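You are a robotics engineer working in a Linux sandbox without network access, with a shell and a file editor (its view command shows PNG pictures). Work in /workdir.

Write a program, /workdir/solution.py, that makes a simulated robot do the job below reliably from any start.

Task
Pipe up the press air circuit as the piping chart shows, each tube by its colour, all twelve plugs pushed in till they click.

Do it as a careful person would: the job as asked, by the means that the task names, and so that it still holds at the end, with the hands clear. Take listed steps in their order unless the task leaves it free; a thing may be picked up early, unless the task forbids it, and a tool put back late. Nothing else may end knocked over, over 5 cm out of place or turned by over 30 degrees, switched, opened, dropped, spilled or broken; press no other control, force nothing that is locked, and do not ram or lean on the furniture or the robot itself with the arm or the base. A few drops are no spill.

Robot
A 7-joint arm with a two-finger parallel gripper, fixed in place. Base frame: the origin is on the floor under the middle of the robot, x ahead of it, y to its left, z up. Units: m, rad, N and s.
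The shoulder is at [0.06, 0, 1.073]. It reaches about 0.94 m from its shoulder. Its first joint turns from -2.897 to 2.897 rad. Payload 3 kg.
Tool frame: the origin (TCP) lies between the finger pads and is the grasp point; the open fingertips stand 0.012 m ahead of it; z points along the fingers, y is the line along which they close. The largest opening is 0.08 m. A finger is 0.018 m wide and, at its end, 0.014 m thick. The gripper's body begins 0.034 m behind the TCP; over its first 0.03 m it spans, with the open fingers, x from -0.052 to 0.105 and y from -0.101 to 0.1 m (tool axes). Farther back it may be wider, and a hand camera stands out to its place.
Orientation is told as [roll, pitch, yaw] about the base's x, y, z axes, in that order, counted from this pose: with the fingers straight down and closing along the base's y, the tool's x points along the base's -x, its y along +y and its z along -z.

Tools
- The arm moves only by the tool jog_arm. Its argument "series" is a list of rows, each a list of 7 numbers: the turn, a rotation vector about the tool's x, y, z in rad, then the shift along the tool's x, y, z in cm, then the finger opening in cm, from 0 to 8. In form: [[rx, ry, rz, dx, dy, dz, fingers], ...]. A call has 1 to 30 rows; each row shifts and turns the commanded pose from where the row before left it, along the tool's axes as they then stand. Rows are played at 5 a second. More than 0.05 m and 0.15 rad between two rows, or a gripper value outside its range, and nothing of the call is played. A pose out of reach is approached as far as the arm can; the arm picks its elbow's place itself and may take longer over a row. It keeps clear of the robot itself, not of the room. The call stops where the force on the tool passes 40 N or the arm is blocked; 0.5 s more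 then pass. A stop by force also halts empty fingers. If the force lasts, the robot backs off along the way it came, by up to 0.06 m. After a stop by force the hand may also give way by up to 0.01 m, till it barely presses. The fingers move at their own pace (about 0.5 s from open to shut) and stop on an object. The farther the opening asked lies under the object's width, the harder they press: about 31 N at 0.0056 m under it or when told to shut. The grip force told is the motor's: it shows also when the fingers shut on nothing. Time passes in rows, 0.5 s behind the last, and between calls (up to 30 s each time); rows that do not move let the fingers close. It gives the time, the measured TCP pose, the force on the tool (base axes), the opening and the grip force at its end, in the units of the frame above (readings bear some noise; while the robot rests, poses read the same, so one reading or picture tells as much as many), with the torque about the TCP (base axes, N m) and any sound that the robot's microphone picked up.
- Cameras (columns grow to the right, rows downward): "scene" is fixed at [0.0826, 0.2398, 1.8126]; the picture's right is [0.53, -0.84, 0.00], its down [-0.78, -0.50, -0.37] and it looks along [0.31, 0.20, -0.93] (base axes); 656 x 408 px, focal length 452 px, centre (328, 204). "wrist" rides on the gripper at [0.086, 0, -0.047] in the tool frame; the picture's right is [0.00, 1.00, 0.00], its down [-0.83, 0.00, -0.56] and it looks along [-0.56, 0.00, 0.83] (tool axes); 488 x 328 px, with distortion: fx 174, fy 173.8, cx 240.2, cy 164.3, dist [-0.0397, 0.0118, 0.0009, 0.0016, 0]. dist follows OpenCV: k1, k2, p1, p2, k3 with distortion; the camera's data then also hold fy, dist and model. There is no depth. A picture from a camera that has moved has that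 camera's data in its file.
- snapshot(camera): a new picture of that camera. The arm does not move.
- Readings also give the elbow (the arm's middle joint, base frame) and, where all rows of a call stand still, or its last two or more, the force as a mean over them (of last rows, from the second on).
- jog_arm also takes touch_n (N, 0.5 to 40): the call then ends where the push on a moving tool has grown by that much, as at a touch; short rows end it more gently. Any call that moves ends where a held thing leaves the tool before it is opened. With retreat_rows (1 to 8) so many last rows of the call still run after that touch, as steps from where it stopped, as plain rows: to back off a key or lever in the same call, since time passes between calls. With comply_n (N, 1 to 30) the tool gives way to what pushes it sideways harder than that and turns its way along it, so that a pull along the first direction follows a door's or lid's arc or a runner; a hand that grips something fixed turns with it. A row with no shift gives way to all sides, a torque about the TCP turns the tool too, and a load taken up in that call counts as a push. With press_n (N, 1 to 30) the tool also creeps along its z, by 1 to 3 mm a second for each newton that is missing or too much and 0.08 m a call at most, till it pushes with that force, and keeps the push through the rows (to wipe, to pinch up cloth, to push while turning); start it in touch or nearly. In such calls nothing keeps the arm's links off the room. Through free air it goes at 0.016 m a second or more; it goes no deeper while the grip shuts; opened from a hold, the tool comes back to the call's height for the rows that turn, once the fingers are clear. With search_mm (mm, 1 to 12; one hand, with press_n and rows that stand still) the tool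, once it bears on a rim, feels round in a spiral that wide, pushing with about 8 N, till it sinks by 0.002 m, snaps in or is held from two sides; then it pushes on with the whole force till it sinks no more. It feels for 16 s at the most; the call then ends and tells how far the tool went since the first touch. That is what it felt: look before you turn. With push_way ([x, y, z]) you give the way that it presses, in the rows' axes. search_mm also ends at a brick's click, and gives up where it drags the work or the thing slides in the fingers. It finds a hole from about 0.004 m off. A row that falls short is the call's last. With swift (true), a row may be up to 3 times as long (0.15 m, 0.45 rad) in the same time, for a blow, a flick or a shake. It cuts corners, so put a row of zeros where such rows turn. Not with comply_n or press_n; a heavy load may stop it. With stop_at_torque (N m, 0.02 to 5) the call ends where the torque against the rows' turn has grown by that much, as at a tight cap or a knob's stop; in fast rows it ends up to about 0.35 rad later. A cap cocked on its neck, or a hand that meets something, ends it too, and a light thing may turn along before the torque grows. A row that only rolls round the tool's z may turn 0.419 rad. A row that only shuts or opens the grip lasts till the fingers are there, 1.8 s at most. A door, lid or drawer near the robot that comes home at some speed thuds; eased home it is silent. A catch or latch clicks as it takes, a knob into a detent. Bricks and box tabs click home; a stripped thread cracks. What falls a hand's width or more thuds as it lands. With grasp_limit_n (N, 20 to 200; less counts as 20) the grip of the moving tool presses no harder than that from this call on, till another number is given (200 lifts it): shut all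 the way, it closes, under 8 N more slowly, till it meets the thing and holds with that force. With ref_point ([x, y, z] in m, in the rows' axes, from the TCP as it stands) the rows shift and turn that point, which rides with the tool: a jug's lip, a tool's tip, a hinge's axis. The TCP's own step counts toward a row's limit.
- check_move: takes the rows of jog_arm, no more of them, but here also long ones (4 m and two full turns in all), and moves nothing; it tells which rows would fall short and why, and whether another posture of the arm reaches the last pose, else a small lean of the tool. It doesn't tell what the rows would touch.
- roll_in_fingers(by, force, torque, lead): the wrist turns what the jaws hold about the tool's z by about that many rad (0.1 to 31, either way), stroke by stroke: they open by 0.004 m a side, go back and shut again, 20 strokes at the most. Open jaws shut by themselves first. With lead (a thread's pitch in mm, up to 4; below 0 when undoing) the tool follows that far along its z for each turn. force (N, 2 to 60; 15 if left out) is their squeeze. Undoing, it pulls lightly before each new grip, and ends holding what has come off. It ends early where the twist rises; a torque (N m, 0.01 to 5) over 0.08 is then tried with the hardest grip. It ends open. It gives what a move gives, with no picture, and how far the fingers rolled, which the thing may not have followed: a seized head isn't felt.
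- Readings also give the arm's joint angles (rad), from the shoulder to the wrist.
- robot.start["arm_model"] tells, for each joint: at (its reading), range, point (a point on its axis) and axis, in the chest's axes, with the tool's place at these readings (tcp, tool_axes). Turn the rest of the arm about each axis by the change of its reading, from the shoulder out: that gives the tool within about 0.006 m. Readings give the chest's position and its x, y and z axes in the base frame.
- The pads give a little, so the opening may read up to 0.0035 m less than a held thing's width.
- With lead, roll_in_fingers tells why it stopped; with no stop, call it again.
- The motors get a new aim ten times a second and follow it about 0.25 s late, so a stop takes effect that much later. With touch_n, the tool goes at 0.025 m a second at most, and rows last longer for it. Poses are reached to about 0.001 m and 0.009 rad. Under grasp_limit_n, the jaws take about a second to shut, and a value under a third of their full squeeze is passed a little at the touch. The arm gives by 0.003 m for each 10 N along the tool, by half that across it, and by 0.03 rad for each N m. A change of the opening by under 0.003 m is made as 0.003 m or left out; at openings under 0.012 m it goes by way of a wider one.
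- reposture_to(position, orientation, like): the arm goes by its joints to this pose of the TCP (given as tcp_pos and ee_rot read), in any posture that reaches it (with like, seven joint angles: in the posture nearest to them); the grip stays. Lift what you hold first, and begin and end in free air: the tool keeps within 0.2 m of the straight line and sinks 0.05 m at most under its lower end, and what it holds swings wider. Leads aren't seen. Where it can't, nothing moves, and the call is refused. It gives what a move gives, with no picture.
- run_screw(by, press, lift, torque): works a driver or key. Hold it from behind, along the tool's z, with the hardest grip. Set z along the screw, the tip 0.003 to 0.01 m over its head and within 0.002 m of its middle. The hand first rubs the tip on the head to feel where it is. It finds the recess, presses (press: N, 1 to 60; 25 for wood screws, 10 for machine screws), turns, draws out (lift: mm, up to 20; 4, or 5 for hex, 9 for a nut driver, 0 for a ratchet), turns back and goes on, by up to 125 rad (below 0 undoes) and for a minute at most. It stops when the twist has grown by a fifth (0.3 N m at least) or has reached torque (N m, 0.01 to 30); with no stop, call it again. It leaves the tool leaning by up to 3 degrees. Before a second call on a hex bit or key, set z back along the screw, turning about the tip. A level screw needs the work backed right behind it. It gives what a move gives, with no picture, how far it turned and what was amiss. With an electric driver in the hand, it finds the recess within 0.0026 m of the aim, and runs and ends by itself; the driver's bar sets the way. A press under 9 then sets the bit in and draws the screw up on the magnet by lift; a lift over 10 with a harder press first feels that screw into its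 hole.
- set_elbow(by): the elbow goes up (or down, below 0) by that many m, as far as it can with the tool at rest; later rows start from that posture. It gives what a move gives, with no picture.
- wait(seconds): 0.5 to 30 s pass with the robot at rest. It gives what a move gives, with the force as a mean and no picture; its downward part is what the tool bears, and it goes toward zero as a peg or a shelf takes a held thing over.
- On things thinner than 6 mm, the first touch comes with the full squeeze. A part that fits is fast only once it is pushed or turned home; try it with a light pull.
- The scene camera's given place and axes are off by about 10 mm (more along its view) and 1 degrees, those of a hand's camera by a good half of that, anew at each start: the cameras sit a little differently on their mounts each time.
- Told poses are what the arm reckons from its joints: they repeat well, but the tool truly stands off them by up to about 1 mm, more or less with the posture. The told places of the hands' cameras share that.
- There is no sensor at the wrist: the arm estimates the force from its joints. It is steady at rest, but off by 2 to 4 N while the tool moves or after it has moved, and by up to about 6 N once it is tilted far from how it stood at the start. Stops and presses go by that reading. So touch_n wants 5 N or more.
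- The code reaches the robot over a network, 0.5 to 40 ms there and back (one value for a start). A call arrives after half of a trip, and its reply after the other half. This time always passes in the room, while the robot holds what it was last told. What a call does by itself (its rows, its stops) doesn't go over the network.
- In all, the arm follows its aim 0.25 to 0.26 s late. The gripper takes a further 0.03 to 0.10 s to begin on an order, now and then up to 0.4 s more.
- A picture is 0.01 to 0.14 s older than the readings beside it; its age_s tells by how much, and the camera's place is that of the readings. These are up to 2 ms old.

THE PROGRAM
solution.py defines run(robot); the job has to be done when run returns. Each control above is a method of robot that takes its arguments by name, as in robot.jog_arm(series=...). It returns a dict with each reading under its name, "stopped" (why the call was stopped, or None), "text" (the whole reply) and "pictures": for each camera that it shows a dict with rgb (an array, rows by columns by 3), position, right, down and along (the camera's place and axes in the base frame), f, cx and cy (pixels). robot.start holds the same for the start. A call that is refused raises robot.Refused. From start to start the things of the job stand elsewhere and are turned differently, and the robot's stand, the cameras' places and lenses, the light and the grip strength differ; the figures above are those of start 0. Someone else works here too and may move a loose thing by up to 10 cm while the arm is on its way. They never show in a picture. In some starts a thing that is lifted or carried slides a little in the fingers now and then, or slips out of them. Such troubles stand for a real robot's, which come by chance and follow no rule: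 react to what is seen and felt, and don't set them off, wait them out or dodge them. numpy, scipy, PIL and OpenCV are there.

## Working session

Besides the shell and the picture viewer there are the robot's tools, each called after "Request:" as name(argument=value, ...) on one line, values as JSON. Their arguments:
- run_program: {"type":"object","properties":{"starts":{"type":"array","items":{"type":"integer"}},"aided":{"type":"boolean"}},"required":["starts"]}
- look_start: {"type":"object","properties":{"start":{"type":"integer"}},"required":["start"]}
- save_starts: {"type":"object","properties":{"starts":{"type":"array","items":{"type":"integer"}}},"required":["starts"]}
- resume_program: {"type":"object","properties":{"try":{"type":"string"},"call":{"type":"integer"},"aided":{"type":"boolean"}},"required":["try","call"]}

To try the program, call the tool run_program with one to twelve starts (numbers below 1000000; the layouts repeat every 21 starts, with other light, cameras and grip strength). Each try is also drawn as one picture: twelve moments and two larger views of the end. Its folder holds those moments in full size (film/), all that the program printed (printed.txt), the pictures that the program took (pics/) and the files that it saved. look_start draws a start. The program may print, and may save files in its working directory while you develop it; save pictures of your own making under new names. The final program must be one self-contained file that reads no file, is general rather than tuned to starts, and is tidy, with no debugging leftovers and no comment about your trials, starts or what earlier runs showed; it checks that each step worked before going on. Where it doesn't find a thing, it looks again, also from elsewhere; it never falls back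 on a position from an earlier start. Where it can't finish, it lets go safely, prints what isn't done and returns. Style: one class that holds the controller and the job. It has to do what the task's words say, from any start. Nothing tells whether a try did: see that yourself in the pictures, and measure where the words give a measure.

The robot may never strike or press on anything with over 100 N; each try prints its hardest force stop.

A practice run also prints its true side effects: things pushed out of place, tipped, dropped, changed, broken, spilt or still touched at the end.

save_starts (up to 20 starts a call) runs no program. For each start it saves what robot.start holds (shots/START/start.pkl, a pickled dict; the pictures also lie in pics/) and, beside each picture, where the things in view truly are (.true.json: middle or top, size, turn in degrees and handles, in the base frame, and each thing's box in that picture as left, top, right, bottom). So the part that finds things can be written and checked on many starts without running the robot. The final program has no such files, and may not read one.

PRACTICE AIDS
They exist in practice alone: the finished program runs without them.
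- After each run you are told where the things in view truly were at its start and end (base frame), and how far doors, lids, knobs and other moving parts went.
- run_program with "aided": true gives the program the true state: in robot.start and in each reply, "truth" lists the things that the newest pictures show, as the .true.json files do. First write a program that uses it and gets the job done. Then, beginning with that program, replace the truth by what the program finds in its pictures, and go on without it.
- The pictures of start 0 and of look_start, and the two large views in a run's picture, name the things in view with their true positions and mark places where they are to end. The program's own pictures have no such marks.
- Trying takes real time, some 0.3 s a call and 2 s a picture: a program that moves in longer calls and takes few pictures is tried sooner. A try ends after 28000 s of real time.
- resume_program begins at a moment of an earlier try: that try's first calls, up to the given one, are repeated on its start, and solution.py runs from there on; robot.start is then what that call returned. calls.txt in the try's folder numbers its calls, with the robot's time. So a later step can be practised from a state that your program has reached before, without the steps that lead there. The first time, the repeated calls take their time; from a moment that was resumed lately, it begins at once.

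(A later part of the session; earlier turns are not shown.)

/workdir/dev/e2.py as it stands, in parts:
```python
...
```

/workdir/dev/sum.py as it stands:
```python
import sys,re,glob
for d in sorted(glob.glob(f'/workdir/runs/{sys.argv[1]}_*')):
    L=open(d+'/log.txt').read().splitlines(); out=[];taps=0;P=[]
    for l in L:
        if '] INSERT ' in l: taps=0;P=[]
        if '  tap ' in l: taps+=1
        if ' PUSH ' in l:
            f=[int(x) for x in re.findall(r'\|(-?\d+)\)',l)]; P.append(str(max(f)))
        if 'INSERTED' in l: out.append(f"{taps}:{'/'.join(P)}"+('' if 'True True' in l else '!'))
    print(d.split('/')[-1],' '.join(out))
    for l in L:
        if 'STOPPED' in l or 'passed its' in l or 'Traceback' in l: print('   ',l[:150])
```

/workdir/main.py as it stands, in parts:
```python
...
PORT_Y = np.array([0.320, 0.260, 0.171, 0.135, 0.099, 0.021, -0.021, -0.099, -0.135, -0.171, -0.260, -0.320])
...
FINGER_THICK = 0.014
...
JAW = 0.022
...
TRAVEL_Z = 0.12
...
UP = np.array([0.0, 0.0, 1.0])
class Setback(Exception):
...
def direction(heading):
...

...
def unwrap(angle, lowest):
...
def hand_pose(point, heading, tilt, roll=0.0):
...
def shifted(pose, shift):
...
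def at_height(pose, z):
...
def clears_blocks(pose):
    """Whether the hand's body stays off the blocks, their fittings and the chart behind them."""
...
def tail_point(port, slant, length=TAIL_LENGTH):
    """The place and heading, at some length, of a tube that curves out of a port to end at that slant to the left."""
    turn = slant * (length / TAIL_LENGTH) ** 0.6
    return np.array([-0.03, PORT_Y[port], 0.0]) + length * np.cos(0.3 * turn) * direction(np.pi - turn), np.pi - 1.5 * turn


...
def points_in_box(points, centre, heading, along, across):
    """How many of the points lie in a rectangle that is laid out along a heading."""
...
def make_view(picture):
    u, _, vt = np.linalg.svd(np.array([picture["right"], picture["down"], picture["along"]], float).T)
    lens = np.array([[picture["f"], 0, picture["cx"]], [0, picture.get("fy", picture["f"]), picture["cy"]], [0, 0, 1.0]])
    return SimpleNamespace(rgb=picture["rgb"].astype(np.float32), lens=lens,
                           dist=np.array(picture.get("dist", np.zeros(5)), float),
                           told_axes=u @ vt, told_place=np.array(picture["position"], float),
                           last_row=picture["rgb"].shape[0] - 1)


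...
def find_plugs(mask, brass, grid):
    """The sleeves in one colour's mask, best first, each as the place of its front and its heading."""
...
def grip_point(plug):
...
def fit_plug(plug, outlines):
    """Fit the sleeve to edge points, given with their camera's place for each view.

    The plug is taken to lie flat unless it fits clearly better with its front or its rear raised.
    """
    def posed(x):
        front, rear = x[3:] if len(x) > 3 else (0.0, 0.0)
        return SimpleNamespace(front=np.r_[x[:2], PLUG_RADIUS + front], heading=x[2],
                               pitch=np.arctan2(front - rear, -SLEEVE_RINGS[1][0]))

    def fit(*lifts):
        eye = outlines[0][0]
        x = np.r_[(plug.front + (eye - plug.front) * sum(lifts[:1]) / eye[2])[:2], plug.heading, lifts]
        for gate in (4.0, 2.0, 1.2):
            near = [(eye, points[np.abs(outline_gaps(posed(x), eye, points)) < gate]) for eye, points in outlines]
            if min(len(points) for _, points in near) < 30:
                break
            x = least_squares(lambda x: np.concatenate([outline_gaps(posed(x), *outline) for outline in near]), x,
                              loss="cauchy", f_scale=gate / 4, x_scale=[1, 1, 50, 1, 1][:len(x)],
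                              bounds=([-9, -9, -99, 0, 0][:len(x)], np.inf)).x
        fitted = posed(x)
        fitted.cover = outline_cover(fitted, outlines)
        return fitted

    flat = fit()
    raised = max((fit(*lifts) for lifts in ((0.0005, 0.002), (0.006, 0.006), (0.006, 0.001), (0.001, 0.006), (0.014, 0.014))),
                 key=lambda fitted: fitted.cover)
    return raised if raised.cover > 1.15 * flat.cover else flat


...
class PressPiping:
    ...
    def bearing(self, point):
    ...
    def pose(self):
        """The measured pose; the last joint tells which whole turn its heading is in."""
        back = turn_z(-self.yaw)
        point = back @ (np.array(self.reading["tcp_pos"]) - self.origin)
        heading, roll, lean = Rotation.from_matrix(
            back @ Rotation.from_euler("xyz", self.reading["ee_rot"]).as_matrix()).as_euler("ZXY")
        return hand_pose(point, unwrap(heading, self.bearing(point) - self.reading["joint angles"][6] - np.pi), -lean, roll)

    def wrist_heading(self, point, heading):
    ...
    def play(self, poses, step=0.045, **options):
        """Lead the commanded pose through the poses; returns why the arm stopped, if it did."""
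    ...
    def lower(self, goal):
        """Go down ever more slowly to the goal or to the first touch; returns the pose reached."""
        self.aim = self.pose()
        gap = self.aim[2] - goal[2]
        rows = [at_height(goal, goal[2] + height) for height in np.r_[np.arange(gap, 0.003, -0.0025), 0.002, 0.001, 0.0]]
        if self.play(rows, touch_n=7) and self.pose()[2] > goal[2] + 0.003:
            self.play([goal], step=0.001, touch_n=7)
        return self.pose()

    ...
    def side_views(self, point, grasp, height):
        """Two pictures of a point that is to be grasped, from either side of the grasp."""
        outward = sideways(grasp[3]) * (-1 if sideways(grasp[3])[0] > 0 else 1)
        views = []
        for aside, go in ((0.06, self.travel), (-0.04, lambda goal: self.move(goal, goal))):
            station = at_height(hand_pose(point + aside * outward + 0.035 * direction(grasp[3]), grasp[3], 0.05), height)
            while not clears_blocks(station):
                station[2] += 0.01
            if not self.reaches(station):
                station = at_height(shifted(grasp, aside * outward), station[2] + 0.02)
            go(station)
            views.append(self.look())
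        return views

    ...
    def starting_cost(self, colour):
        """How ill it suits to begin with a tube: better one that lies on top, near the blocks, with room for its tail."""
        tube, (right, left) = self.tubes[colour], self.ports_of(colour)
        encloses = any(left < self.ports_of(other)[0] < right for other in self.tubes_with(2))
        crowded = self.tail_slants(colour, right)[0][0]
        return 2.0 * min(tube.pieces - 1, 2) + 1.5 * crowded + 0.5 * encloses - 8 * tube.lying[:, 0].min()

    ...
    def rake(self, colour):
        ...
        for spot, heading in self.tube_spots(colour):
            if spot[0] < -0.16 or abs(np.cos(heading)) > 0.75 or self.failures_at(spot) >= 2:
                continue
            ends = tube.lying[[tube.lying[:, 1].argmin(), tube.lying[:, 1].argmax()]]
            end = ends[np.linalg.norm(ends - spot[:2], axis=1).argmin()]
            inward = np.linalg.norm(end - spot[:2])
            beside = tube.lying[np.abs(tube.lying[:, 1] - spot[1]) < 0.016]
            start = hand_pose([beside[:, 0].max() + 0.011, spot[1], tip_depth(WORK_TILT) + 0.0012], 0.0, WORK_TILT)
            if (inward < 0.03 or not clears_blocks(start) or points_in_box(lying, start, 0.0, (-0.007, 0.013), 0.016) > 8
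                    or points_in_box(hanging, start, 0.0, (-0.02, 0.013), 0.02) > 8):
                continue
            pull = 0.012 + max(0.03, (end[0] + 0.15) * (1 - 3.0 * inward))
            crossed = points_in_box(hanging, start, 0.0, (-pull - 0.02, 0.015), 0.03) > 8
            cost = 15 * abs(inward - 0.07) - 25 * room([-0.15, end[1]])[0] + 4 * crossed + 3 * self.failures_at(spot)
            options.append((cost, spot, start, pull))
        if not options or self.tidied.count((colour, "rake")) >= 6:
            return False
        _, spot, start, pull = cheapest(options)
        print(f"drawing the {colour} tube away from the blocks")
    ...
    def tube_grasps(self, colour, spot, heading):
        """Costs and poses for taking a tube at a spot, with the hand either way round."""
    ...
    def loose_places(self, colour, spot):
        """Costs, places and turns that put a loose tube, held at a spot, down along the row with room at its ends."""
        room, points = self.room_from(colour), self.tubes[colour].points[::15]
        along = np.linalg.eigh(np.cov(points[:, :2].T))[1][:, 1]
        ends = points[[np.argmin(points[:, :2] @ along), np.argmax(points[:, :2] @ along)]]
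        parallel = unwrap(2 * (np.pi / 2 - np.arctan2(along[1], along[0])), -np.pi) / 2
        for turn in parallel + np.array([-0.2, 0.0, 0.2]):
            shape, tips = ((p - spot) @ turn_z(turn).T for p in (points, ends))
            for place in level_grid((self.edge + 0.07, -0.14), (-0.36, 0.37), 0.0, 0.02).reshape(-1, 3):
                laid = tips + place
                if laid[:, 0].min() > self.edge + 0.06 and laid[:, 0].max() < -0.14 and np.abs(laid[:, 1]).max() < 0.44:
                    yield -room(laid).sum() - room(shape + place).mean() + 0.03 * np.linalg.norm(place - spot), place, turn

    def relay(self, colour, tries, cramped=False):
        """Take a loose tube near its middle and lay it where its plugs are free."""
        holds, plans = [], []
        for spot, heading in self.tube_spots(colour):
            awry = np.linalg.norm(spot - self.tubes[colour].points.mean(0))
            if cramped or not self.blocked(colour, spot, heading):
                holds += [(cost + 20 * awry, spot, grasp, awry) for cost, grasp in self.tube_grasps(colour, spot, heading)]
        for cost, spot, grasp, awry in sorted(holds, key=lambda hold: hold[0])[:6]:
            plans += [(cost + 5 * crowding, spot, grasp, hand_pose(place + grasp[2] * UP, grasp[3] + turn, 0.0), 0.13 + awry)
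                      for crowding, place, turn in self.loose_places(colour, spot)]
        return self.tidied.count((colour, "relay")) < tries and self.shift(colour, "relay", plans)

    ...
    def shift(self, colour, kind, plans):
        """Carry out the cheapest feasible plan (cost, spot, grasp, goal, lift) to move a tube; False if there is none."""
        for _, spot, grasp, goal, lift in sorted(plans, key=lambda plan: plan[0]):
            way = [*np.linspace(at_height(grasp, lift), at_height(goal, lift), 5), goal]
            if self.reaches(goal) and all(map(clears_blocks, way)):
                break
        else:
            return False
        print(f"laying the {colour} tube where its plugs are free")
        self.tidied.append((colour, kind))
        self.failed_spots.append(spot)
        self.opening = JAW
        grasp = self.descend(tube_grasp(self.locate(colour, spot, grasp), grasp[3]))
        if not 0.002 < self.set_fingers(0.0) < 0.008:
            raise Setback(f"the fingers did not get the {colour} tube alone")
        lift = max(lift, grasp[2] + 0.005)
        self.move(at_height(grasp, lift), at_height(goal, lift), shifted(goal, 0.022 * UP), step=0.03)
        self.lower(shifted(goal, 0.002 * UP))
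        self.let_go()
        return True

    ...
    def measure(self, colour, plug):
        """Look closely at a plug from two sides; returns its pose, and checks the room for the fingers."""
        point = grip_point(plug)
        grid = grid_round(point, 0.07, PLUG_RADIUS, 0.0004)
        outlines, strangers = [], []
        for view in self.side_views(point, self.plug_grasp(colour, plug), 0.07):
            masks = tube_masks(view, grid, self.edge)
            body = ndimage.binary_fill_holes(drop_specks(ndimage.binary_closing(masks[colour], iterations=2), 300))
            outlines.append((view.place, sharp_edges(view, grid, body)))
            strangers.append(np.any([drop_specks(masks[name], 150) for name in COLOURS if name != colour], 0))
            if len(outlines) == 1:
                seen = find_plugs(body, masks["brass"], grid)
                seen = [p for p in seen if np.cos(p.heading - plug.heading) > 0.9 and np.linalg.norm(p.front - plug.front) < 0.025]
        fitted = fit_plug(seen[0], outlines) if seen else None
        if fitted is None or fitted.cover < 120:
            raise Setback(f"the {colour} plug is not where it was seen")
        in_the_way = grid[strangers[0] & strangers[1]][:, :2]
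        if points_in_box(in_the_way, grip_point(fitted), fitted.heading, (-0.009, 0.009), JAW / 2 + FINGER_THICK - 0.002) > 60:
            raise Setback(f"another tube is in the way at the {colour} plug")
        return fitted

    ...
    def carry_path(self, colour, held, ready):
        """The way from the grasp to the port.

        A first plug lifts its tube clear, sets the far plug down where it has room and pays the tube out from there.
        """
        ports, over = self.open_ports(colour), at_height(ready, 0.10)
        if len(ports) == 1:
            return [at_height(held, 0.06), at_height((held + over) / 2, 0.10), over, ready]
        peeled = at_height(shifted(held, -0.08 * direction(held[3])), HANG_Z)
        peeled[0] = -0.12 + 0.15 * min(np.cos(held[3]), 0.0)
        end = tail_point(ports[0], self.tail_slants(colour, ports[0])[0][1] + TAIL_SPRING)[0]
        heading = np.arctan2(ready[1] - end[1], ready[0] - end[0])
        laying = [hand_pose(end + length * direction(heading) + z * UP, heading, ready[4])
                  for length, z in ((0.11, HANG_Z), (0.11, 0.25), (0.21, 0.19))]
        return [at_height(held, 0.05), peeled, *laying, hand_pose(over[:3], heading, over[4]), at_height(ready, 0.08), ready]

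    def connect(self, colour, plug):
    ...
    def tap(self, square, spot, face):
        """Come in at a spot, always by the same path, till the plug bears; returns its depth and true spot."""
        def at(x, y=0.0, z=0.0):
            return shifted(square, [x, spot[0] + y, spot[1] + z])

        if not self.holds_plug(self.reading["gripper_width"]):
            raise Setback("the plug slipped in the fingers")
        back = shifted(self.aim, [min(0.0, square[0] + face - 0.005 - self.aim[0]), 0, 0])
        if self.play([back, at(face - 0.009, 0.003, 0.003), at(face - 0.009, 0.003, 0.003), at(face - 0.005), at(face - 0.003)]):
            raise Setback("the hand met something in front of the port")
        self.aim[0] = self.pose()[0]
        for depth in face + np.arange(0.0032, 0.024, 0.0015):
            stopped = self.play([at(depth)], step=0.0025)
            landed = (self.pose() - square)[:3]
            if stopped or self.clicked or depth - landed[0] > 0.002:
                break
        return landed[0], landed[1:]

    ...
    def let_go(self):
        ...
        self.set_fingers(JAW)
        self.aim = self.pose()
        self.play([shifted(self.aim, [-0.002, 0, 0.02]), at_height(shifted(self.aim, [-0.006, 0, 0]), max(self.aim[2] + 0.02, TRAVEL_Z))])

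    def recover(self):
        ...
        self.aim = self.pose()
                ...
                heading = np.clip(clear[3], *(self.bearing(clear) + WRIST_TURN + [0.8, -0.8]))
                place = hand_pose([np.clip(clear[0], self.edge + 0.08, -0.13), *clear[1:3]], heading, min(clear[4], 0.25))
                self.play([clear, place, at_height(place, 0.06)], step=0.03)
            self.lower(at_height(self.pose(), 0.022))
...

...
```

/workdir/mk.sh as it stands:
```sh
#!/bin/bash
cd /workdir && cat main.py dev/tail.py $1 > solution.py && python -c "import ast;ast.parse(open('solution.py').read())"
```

```bash
cd /workdir && python - <<'E'
s=open('main.py').read()
def rep(a,b):
    global s
    assert s.count(a)==1,(s.count(a),a)
    s=s.replace(a,b)
rep('''    return np.array([-0.03, PORT_Y[port], 0.0]) + length * np.cos(0.3 * turn) * direction(np.pi - turn), np.pi - 1.5 * turn
''','''    root = np.array([-0.03, PORT_Y[port], 0.0])
    return root + length * np.cos(0.3 * turn) * direction(np.pi - turn), np.pi - 1.5 * turn
''')
rep('''    lens = np.array([[picture["f"], 0, picture["cx"]], [0, picture.get("fy", picture["f"]), picture["cy"]], [0, 0, 1.0]])
''','''    fx, fy = picture["f"], picture.get("fy", picture["f"])
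    lens = np.array([[fx, 0, picture["cx"]], [0, fy, picture["cy"]], [0, 0, 1.0]])
''')
rep('''    raised = max((fit(*lifts) for lifts in ((0.0005, 0.002), (0.006, 0.006), (0.006, 0.001), (0.001, 0.006), (0.014, 0.014))),
                 key=lambda fitted: fitted.cover)
''','''    guesses = ((0.0005, 0.002), (0.006, 0.006), (0.006, 0.001), (0.001, 0.006), (0.014, 0.014))
    raised = max((fit(*lifts) for lifts in guesses), key=lambda fitted: fitted.cover)
''')
rep('''        return hand_pose(point, unwrap(heading, self.bearing(point) - self.reading["joint angles"][6] - np.pi), -lean, roll)
''','''        heading = unwrap(heading, self.bearing(point) - self.reading["joint angles"][6] - np.pi)
        return hand_pose(point, heading, -lean, roll)
''')
rep('''        rows = [at_height(goal, goal[2] + height) for height in np.r_[np.arange(gap, 0.003, -0.0025), 0.002, 0.001, 0.0]]
''','''        rows = [shifted(goal, height * UP) for height in np.r_[np.arange(gap, 0.003, -0.0025), 0.002, 0.001, 0.0]]
''')
rep('''            station = at_height(hand_pose(point + aside * outward + 0.035 * direction(grasp[3]), grasp[3], 0.05), height)
''','''            beside = point + aside * outward + 0.035 * direction(grasp[3])
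            station = at_height(hand_pose(beside, grasp[3], 0.05), height)
''')
rep('''"""How ill it suits to begin with a tube: better one that lies on top, near the blocks, with room for its tail."""''',
    '''"""How ill it suits to begin with a tube; best is one on top, near the blocks, with room for its tail."""''')
rep('''            if (inward < 0.03 or not clears_blocks(start) or points_in_box(lying, start, 0.0, (-0.007, 0.013), 0.016) > 8
''','''            if (inward < 0.03 or not clears_blocks(start)
                    or points_in_box(lying, start, 0.0, (-0.007, 0.013), 0.016) > 8
''')
rep('''                    yield -room(laid).sum() - room(shape + place).mean() + 0.03 * np.linalg.norm(place - spot), place, turn
''','''                    free = room(laid).sum() + room(shape + place).mean()
                    yield 0.03 * np.linalg.norm(place - spot) - free, place, turn
''')
rep('''                holds += [(cost + 20 * awry, spot, grasp, awry) for cost, grasp in self.tube_grasps(colour, spot, heading)]
''','''                for cost, grasp in self.tube_grasps(colour, spot, heading):
                    holds.append((cost + 20 * awry, spot, grasp, awry))
''')
rep('''            plans += [(cost + 5 * crowding, spot, grasp, hand_pose(place + grasp[2] * UP, grasp[3] + turn, 0.0), 0.13 + awry)
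                      for crowding, place, turn in self.loose_places(colour, spot)]
''','''            for crowding, place, turn in self.loose_places(colour, spot):
                goal = hand_pose(place + grasp[2] * UP, grasp[3] + turn, 0.0)
                plans.append((cost + 5 * crowding, spot, grasp, goal, 0.13 + awry))
''')
rep('''"""Carry out the cheapest feasible plan (cost, spot, grasp, goal, lift) to move a tube; False if there is none."""''',
    '''"""Move a tube by the cheapest feasible plan (cost, spot, grasp, goal, lift); False if there is none."""''')
rep('''                seen = find_plugs(body, masks["brass"], grid)
                seen = [p for p in seen if np.cos(p.heading - plug.heading) > 0.9 and np.linalg.norm(p.front - plug.front) < 0.025]
''','''                seen = [p for p in find_plugs(body, masks["brass"], grid)
                        if np.cos(p.heading - plug.heading) > 0.9 and np.linalg.norm(p.front - plug.front) < 0.025]
''')
rep('''        in_the_way = grid[strangers[0] & strangers[1]][:, :2]
        if points_in_box(in_the_way, grip_point(fitted), fitted.heading, (-0.009, 0.009), JAW / 2 + FINGER_THICK - 0.002) > 60:
''','''        in_the_way, across = grid[strangers[0] & strangers[1]][:, :2], JAW / 2 + FINGER_THICK - 0.002
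        if points_in_box(in_the_way, grip_point(fitted), fitted.heading, (-0.009, 0.009), across) > 60:
''')
rep('''        return [at_height(held, 0.05), peeled, *laying, hand_pose(over[:3], heading, over[4]), at_height(ready, 0.08), ready]
''','''        arriving = hand_pose(over[:3], heading, over[4])
        return [at_height(held, 0.05), peeled, *laying, arriving, at_height(ready, 0.08), ready]
''')
rep('''        if self.play([back, at(face - 0.009, 0.003, 0.003), at(face - 0.009, 0.003, 0.003), at(face - 0.005), at(face - 0.003)]):
''','''        run_up = at(face - 0.009, 0.003, 0.003)
        if self.play([back, run_up, run_up, at(face - 0.005), at(face - 0.003)]):
''')
rep('''        self.play([shifted(self.aim, [-0.002, 0, 0.02]), at_height(shifted(self.aim, [-0.006, 0, 0]), max(self.aim[2] + 0.02, TRAVEL_Z))])
''','''        rise = max(0.02, TRAVEL_Z - self.aim[2])
        self.play([shifted(self.aim, [-0.002, 0, 0.02]), shifted(self.aim, [-0.006, 0, rise])])
''')
rep('''                place = hand_pose([np.clip(clear[0], self.edge + 0.08, -0.13), *clear[1:3]], heading, min(clear[4], 0.25))
''','''                x = np.clip(clear[0], self.edge + 0.08, -0.13)
                place = hand_pose([x, *clear[1:3]], heading, min(clear[4], 0.25))
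''')
open('main.py','w').write(s)
E
awk 'length>120{print NR": "$0}' main.py; python -c "import main" && grep -n "#" main.py && sed -n '/def inspect/,$p' main.py
```

```text
18:# The chart leans back behind the row. It is measured to the right and up from the middle of its line of ports.
27:# The row of blocks; ports are listed from left to right.
37:# A plug, measured along its axis from the front of its sleeve.
44:# A tail is a tube with one plug in: its length from the back of that plug, and how far it straightens once laid.
48:# The hand.
73:# ---------------------------------------------------------------- geometry
142:# ---------------------------------------------------------------- pictures
461:# ---------------------------------------------------------------- controller and job
485:    # -- the arm
614:    # -- finding the row of ports
682:    # -- finding the tubes
782:    # -- choosing what to do next
852:    # -- making room
988:    # -- one plug
1182:    # -- the job
    def inspect(self, ports):
        """Look at the plugs in these ports and press home those that stand proud; True if all was well."""
        self.opening = 0.08
        gaps = {}
        for block in BLOCKS:
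            if set(block) & set(ports):
                gaps.update(self.gaps_at([port for port in block if port in ports], -0.005))
        for port in [port for port, gap in gaps.items() if gap > SEATED_GAP]:
            gaps[port] = min(gaps[port], self.gaps_at([port], -0.02)[port])
        faults = [port for port, gap in gaps.items() if gap > SEATED_GAP or port in self.unclicked]
        for port in faults:
            if np.isinf(gaps[port]) or not self.press_again(port):
                print(f"the {self.piping[port]} plug has come out of {PORT_NAMES[port]}")
                self.seated.remove(port)
        return not faults

    def attempt(self, action, *arguments):
        """The result of an action; after a setback, None, with the hand empty and up."""
        try:
            return action(*arguments)
        except (Setback, self.robot.Refused) as setback:
            print(f"{setback}; looking again")
            self.recover()
            return None

    def work_once(self):
        """Take the job a step on, or else inspect it; True once it is done or no inspection brings it any further."""
        self.mind_posture()
        if len(self.seated) < 12:
            self.inspect(self.tail_ports())
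            self.survey()
            if self.step():
                return False
        if self.inspections == 4:
            return True
        self.inspections += 1
        self.failed_spots.clear()
        return self.inspect(self.seated) and len(self.seated) == 12

    def report(self):
        undone = [name for port, name in enumerate(PORT_NAMES) if port not in self.seated or port in self.unclicked]
        print(f"not done: no plug has clicked into {', '.join(undone)}" if undone else "all twelve plugs are home")

    def run(self):
        try:
            if not self.find_row():
                print("the row of ports was not found")
            elif not self.study_chart():
                print("the chart could not be read")
            else:
                for _ in range(70):
                    if self.attempt(self.work_once):
                        break
            self.travel(REST if self.piping else at_height(self.pose(), REST[2]))
        except (Setback, self.robot.Refused) as setback:
            print(f"{setback}; stopping")
            self.let_go()
        self.report()


def run(robot):
    PressPiping(robot).run()
```

```bash
cd /workdir && ./mk.sh dev/e2.py && tail -5 solution.py
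```

```text
            u = s.rng().uniform(0.5, len(p) - 1); k = int(u)
            s.move(*p[:k + 1], p[k] + (u - k) * (p[k + 1] - p[k]), step=0.035); log('DROP', colour, first, round(u, 1)); s.set_fingers(JAW); s.set_fingers(0.0)
            raise Setback('TEST DROP')
        return p
Dev = Dropper
```

Request:
run_program(starts=[14,15,2,16,17,19])

```text
start 14: the program ran to its end; ended at 1087 s after 724 calls; force stops 0; side effects: none; picture: runs/030_start14/film.png
truly, at the start (base frame, m): yellow air tube middle [0.207, 0.617, 0.744]; yellow plug middle [0.082, 0.706, 0.747], turned -127.0 degrees; yellow plug middle [0.332, 0.528, 0.747], turned 55.0 degrees; blue air tube middle [0.294, 0.465, 0.744]; blue plug middle [0.155, 0.531, 0.747], turned 65.0 degrees; blue plug middle [0.432, 0.399, 0.747], turned -116.0 degrees; red air tube middle [0.344, 0.542, 0.744]; red plug middle [0.228, 0.643, 0.747], turned -132.0 degrees; red plug middle [0.46, 0.441, 0.747], turned 49.0 degrees; green air tube middle [0.528, 0.164, 0.744]; green plug middle [0.425, 0.278, 0.747], turned 43.0 degrees; green plug middle [0.631, 0.05, 0.747], turned -139.0 degrees; black air tube middle [0.576, 0.226, 0.744]; black plug middle [0.488, 0.352, 0.747], turned 35.0 degrees; black plug middle [0.664, 0.1, 0.747], turned -146.0 degrees; white air tube middle [0.636, 0.245, 0.744]
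truly, at the end (base frame, m): yellow air tube middle [0.374, 0.605, 0.771]; yellow plug middle [0.477, 0.612, 0.776], turned 141.0 degrees; yellow plug middle [0.389, 0.701, 0.776], turned 140.0 degrees; blue air tube middle [0.469, 0.505, 0.769]; blue plug middle [0.503, 0.587, 0.776], turned -46.0 degrees; blue plug middle [0.558, 0.531, 0.776], turned -97.0 degrees; red air tube middle [0.344, 0.64, 0.768]; red plug middle [0.452, 0.638, 0.776], turned 134.0 degrees; red plug middle [0.347, 0.743, 0.776], turned 136.0 degrees; green air tube middle [0.682, 0.31, 0.772]; green plug middle [0.799, 0.291, 0.776], turned -27.0 degrees; green plug middle [0.668, 0.421, 0.776], turned -154.0 degrees; black air tube middle [0.665, 0.311, 0.766]; black plug middle [0.693, 0.396, 0.776], turned -44.0 degrees; black plug middle [0.757, 0.333, 0.776], turned 179.0 degrees; white air tube middle [0.555, 0.422, 0.768]
seated 12 calls 724 t 1087 cpu 42 TEST DROP; looking again|laying the black tube where its plugs are free|TEST DROP; looking again|laying the black tube where its plugs are free|TEST DROP; looking again|laying the blue tube where its plugs are free|TEST DROP; looking again|laying the blue tube where its plugs are free|TEST DROP; looking again|laying the blue tube where its plugs are free|laying the blue tube where its plugs are free|all twelve plugs are home

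start 15: the program ran to its end; ended at 1023 s after 685 calls; force stops 0; side effects: none; picture: runs/030_start15/film.png
truly, at the start (base frame, m): yellow air tube middle [0.175, 0.536, 0.744]; yellow plug middle [0.073, 0.65, 0.747], turned -139.0 degrees; yellow plug middle [0.277, 0.421, 0.747], turned 42.0 degrees; blue air tube middle [0.344, 0.578, 0.745]; blue plug middle [0.2, 0.633, 0.747], turned -110.0 degrees; blue plug middle [0.486, 0.52, 0.747], turned 54.0 degrees; red air tube middle [0.422, 0.57, 0.744]; red plug middle [0.336, 0.697, 0.747], turned -147.0 degrees; red plug middle [0.508, 0.442, 0.747], turned 35.0 degrees; green air tube middle [0.546, 0.171, 0.744]; green plug middle [0.447, 0.288, 0.747], turned 44.0 degrees; green plug middle [0.64, 0.049, 0.747], turned -146.0 degrees; black air tube middle [0.698, 0.286, 0.744]; black plug middle [0.607, 0.41, 0.747], turned 37.0 degrees; black plug middle [0.788, 0.163, 0.747], turned -145.0 degrees; white air tube middle [0.496, 0.285, 0.744]
truly, at the end (base frame, m): yellow air tube middle [0.34, 0.64, 0.767]; yellow plug middle [0.442, 0.647, 0.776], turned 3.0 degrees; yellow plug middle [0.354, 0.736, 0.776], turned 146.0 degrees; blue air tube middle [0.436, 0.539, 0.769]; blue plug middle [0.468, 0.622, 0.776], turned 134.0 degrees; blue plug middle [0.523, 0.567, 0.776], turned 137.0 degrees; red air tube middle [0.308, 0.676, 0.77]; red plug middle [0.417, 0.673, 0.776], turned -30.0 degrees; red plug middle [0.312, 0.778, 0.776], turned 152.0 degrees; green air tube middle [0.652, 0.341, 0.775]; green plug middle [0.764, 0.326, 0.776], turned -163.0 degrees; green plug middle [0.633, 0.456, 0.776], turned -44.0 degrees; black air tube middle [0.63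, 0.345, 0.769]; black plug middle [0.659, 0.431, 0.776], turned -46.0 degrees; black plug middle [0.722, 0.368, 0.776], turned -96.0 degrees; white air tube middle [0.526, 0.45, 0.771]
seated 12 calls 685 t 1023 cpu 42 drawing the red tube away from the blocks|laying the black tube where its plugs are free|laying the black tube where its plugs are free|laying the black tube where its plugs are free|TEST DROP; looking again|TEST DROP; looking again|TEST DROP; looking again|TEST DROP; looking again|TEST DROP; looking again|laying the red tube where its plugs are free|all twelve plugs are home

start 2: the program ran to its end; ended at 854 s after 577 calls; force stops 0; side effects: none; picture: runs/030_start2/film.png
truly, at the start (base frame, m): yellow air tube middle [0.182, 0.662, 0.744]; yellow plug middle [0.038, 0.717, 0.747], turned -112.0 degrees; yellow plug middle [0.325, 0.607, 0.747], turned 69.0 degrees; blue air tube middle [0.18, 0.608, 0.746]; blue plug middle [0.12, 0.749, 0.747], turned -151.0 degrees; blue plug middle [0.241, 0.467, 0.748], turned 8.0 degrees; red air tube middle [0.222, 0.553, 0.746]; red plug middle [0.077, 0.604, 0.748], turned -104.0 degrees; red plug middle [0.365, 0.499, 0.747], turned 64.0 degrees; green air tube middle [0.45, 0.25, 0.747]; green plug middle [0.377, 0.385, 0.747], turned -148.0 degrees; green plug middle [0.522, 0.114, 0.747], turned 24.0 degrees; black air tube middle [0.428, 0.26, 0.744]; black plug middle [0.286, 0.318, 0.747], turned 65.0 degrees; black plug middle [0.574, 0.212, 0.747], turned -107.0 degrees; white air tube middle [0.533, 0.297, 0.744]
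truly, at the end (base frame, m): yellow air tube middle [0.304, 0.605, 0.771]; yellow plug middle [0.319, 0.701, 0.776], turned -63.0 degrees; yellow plug middle [0.407, 0.612, 0.776], turned 156.0 degrees; blue air tube middle [0.406, 0.497, 0.775]; blue plug middle [0.488, 0.531, 0.776], turned 135.0 degrees; blue plug middle [0.432, 0.587, 0.776], turned 136.0 degrees; red air tube middle [0.273, 0.639, 0.769]; red plug middle [0.382, 0.638, 0.776], turned 134.0 degrees; red plug middle [0.275, 0.742, 0.776], turned 135.0 degrees; green air tube middle [0.616, 0.305, 0.769]; green plug middle [0.598, 0.421, 0.776], turned 139.0 degrees; green plug middle [0.728, 0.291, 0.776], turned 131.0 degrees; black air tube middle [0.595, 0.31, 0.774]; black plug middle [0.687, 0.333, 0.776], turned -27.0 degrees; black plug middle [0.624, 0.396, 0.776], turned 141.0 degrees; white air tube middle [0.483, 0.42, 0.769]
seated 12 calls 577 t 854 cpu 35 TEST DROP; looking again|laying the white tube where its plugs are free|TEST DROP; looking again|TEST DROP; looking again|TEST DROP; looking again|TEST DROP; looking again|all twelve plugs are home

start 16: the program ran to its end; ended at 900 s after 602 calls; force stops 0; side effects: none; picture: runs/030_start16/film.png
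truly, at the start (base frame, m): yellow air tube middle [0.099, 0.626, 0.744]; yellow plug middle [0.187, 0.5, 0.747], turned 37.0 degrees; blue air tube middle [0.248, 0.54, 0.744]; blue plug middle [0.125, 0.633, 0.747], turned 52.0 degrees; blue plug middle [0.374, 0.453, 0.747], turned -123.0 degrees; red air tube middle [0.274, 0.696, 0.744]; red plug middle [0.198, 0.829, 0.747], turned -148.0 degrees; red plug middle [0.34, 0.558, 0.747], turned 23.0 degrees; green air tube middle [0.511, 0.19, 0.744]; green plug middle [0.405, 0.302, 0.747], turned 44.0 degrees; green plug middle [0.616, 0.078, 0.747], turned -138.0 degrees; black air tube middle [0.558, 0.351, 0.744]; black plug middle [0.429, 0.434, 0.747], turned 63.0 degrees; black plug middle [0.68, 0.258, 0.747], turned -135.0 degrees; white air tube middle [0.617, 0.303, 0.747]; white plug middle [0.556, 0.444, 0.747], turned -153.0 degrees
truly, at the end (base frame, m): yellow air tube middle [0.269, 0.64, 0.767]; yellow plug middle [0.371, 0.647, 0.776], turned 124.0 degrees; yellow plug middle [0.284, 0.736, 0.776], turned 139.0 degrees; blue air tube middle [0.363, 0.54, 0.768]; blue plug middle [0.397, 0.622, 0.776], turned -42.0 degrees; blue plug middle [0.453, 0.567, 0.776], turned -166.0 degrees; red air tube middle [0.237, 0.676, 0.77]; red plug middle [0.241, 0.779, 0.776], turned -43.0 degrees; red plug middle [0.346, 0.673, 0.776], turned 154.0 degrees; green air tube middle [0.577, 0.345, 0.771]; green plug middle [0.563, 0.457, 0.775], turned -33.0 degrees; green plug middle [0.693, 0.326, 0.776], turned -91.0 degrees; black air tube middle [0.559, 0.346, 0.765]; black plug middle [0.588, 0.431, 0.776], turned -38.0 degrees; black plug middle [0.651, 0.368, 0.776], turned -140.0 degrees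; white air tube middle [0.449, 0.456, 0.768]
seated 12 calls 602 t 900 cpu 35 drawing the red tube away from the blocks|drawing the black tube away from the blocks|TEST DROP; looking again|laying the white tube where its plugs are free|TEST DROP; looking again|TEST DROP; looking again|TEST DROP; looking again|all twelve plugs are home

start 17: the program ran to its end; ended at 810 s after 553 calls; force stops 1, the hardest at 40 N; side effects: none; picture: runs/030_start17/film.png
truly, at the start (base frame, m): yellow air tube middle [0.102, 0.657, 0.744]; yellow plug middle [-0.026, 0.742, 0.747], turned -125.0 degrees; yellow plug middle [0.23, 0.573, 0.747], turned 57.0 degrees; blue air tube middle [0.122, 0.548, 0.744]; blue plug middle [0.018, 0.661, 0.747], turned 43.0 degrees; blue plug middle [0.226, 0.435, 0.747], turned -138.0 degrees; red air tube middle [0.161, 0.68, 0.744]; red plug middle [0.039, 0.773, 0.747], turned -128.0 degrees; red plug middle [0.283, 0.587, 0.747], turned 53.0 degrees; green air tube middle [0.341, 0.238, 0.744]; green plug middle [0.237, 0.352, 0.747], turned 43.0 degrees; green plug middle [0.444, 0.125, 0.747], turned -139.0 degrees; black air tube middle [0.584, 0.226, 0.744]; black plug middle [0.462, 0.32, 0.747], turned 53.0 degrees; black plug middle [0.705, 0.132, 0.747], turned -129.0 degrees; white air tube middle [0.451, 0.27, 0.744]
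truly, at the end (base frame, m): yellow air tube middle [0.234, 0.604, 0.77]; yellow plug middle [0.336, 0.612, 0.776], turned 125.0 degrees; yellow plug middle [0.248, 0.701, 0.776], turned 137.0 degrees; blue air tube middle [0.328, 0.505, 0.769]; blue plug middle [0.362, 0.587, 0.776], turned -47.0 degrees; blue plug middle [0.417, 0.531, 0.776], turned -114.0 degrees; red air tube middle [0.201, 0.64, 0.767]; red plug middle [0.311, 0.638, 0.776], turned 98.0 degrees; red plug middle [0.205, 0.743, 0.775], turned 152.0 degrees; green air tube middle [0.541, 0.31, 0.772]; green plug middle [0.658, 0.291, 0.776], turned -8.0 degrees; green plug middle [0.528, 0.421, 0.776], turned 135.0 degrees; black air tube middle [0.524, 0.312, 0.766]; black plug middle [0.616, 0.333, 0.776], turned 29.0 degrees; black plug middle [0.553, 0.396, 0.776], turned 138.0 degrees; white air tube middle [0.413, 0.42, 0.771]
seated 12 calls 553 t 810 cpu 33 TEST DROP; looking again|laying the yellow tube where its plugs are free|laying the black tube where its plugs are free|TEST DROP; looking again|laying the white tube where its plugs are free|all twelve plugs are home

start 19: the program ran to its end; ended at 858 s after 573 calls; force stops 0; side effects: none; picture: runs/030_start19/film.png
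truly, at the start (base frame, m): yellow air tube middle [0.216, 0.65, 0.744]; yellow plug middle [0.112, 0.763, 0.747], turned -139.0 degrees; yellow plug middle [0.32, 0.537, 0.747], turned 43.0 degrees; blue air tube middle [0.3, 0.525, 0.744]; blue plug middle [0.202, 0.643, 0.747], turned 40.0 degrees; blue plug middle [0.399, 0.407, 0.747], turned -141.0 degrees; red air tube middle [0.423, 0.597, 0.744]; red plug middle [0.325, 0.715, 0.747], turned -141.0 degrees; red plug middle [0.521, 0.479, 0.747], turned 40.0 degrees; green air tube middle [0.484, 0.203, 0.744]; green plug middle [0.378, 0.315, 0.747], turned 44.0 degrees; green plug middle [0.589, 0.091, 0.747], turned -138.0 degrees; black air tube middle [0.696, 0.196, 0.744]; black plug middle [0.561, 0.269, 0.747], turned 62.0 degrees; black plug middle [0.83, 0.122, 0.747], turned -119.0 degrees; white air tube middle [0.605, 0.409, 0.744]
truly, at the end (base frame, m): yellow air tube middle [0.375, 0.605, 0.768]; yellow plug middle [0.39, 0.701, 0.776], turned -39.0 degrees; yellow plug middle [0.477, 0.612, 0.776], turned -77.0 degrees; blue air tube middle [0.469, 0.505, 0.769]; blue plug middle [0.503, 0.587, 0.776], turned -48.0 degrees; blue plug middle [0.558, 0.532, 0.776], turned -112.0 degrees; red air tube middle [0.343, 0.64, 0.771]; red plug middle [0.452, 0.638, 0.776], turned 129.0 degrees; red plug middle [0.347, 0.743, 0.776], turned 137.0 degrees; green air tube middle [0.684, 0.31, 0.773]; green plug middle [0.8, 0.291, 0.776], turned 133.0 degrees; green plug middle [0.669, 0.421, 0.776], turned 136.0 degrees; black air tube middle [0.665, 0.311, 0.766]; black plug middle [0.694, 0.396, 0.776], turned -40.0 degrees; black plug middle [0.758, 0.333, 0.776], turned -77.0 degrees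; white air tube middle [0.555, 0.42, 0.769]
seated 12 calls 573 t 858 cpu 38 drawing the red tube away from the blocks|TEST DROP; looking again|TEST DROP; looking again|TEST DROP; looking again|TEST DROP; looking again|TEST DROP; looking again|laying the red tube where its plugs are free|laying the white tube where its plugs are free|all twelve plugs are home
```

```bash
cd /workdir && python dev/sum.py 030; grep -B8 -A6 STOPPED runs/030_start17/log.txt | cut -c1-330; grep -c "clicked into" runs/030_*/log.txt; grep -h "GAP" runs/030_*/log.txt runs/029_*/log.txt | awk '{print $NF}' | sort -n | uniq -c
```

```text
030_start14 3:18 7:11 6:23/16 6:18 2:19 2:18 2:18 2:17 2:18 4:19 4:14 2:17
030_start15 2:14 2:28 2:32/18 4:19 2:16 3:18 2:19 3:18 3:21 6:11 11:17 3:14
030_start16 7:22 2:21 4:10 2:32/23 2:17 2:15 2:12 3:18 2:9 3:10 3:10 2:10
030_start17 2:15 2:13 2:11 6:19 2:14 2:13 2:19 2:23 4:28 4:16 2:11 3:19
    [ 450  667.0] STOPPED stopped in row 1: the force on the tool passed its limit at 40 N (the readings are from after the stop); the commanded pose is n
030_start19 2:18 2:19 3:19 2:19 2:14 2:20 2:12 2:17 2:15 2:20 2:19 6:17
030_start2 2:17 2:18 2:19 2:18 2:19 2:16 2:22/11 2:16 2:17 2:17 2:10 5:16
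[ 433  642.1] INSERTED True True
[ 433  642.1] SAY green plug clicked into tray cylinder OUT
[ 437  647.0] GAP 11 green 0.0
[ 437  647.0] SURVEY [ 0.06  0.64  0.45  1.73 -0.36  0.85 -0.11]
[ 443  654.0] MAP -0.327 {'blue': (1, [(-299, 260, 138, 1.28), (-66, 34, 318, 1.25)]), 'green': (1, [(-292, -197, 144, 1.27)])}
[ 443  654.0] MEASURE green [-292.71 -197.95    7.  ] 144.0
[ 447  662.0] FIT [-292.06 -200.69    8.35] [145.07   0.84] 308 truth 
[ 449  666.2] LOWER [-277.3 -211.    14.9  145.1   19.7    0. ] [-0.4  0.6 -0.   0.1  0.1  0. ] [-2.2 -0.2 -1.4] 
[ 450  667.0] STOPPED stopped in row 1: the force on the tool passed its limit at 40 N (the readings are from after the stop); the commanded pose is now the measured one
[ 450  667.0] HELD [-277.8 -210.3   15.   145.2   19.9    0. ] [-25.45   0.    16.12] 19.0 0.0126 32.7 Q [ 0.18  0.4   0.26  2.54 -0.03  0.56 -2.87]
[ 450  667.0] SLIDE [-1.77  0.   -0.07]
[ 451  672.7] INSERT [ -31.  -135.    42.3    0.    19.     0. ] [-13.2  -0.    0.6   0.1   0.2  -0.1] [-0.5  1.2 -0.8] 0.0129 Q [ 0.84  0.6  -0.03  2.2   0.56  0.01 -0.53]
[ 455  676.7]  tap [3.  1.7] depth 0.92 [2.8  1.15] [-0.3  -0.25  0.38] [-11.9   0.6   1.9] 0.0129
[ 457  679.3]  tap [0.2  0.05] depth 1.69 [-0.1  -0.15] [-0.3  -0.25  0.38] [-10.6   0.6   4.5] 0.0129
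[ 459  681.9]  tap [ 0.27 -1.19] depth 0.91 [-0.31 -1.55] [-0.41 -0.25  0.38] [-11.   -2.1   2.9] 0.0129
runs/030_start14/log.txt:12
runs/030_start15/log.txt:12
runs/030_start16/log.txt:12
runs/030_start17/log.txt:12
runs/030_start19/log.txt:12
runs/030_start2/log.txt:12
      9 -1.0
     47 -0.5
    102 0.0
    106 0.5
     57 1.0
     13 1.5
      1 2.0
      1 2.5
```

```bash
cd /workdir && cp main.py solution.py && cp main.py dev/main_031.py && grep -n "open(\|pickle\|truth\|import " solution.py; wc -l solution.py
```

```text
7:from types import SimpleNamespace
9:import cv2
10:import numpy as np
11:from scipy import ndimage
12:from scipy.optimize import least_squares
13:from scipy.spatial import cKDTree
14:from scipy.spatial.transform import Rotation
1263 solution.py
```

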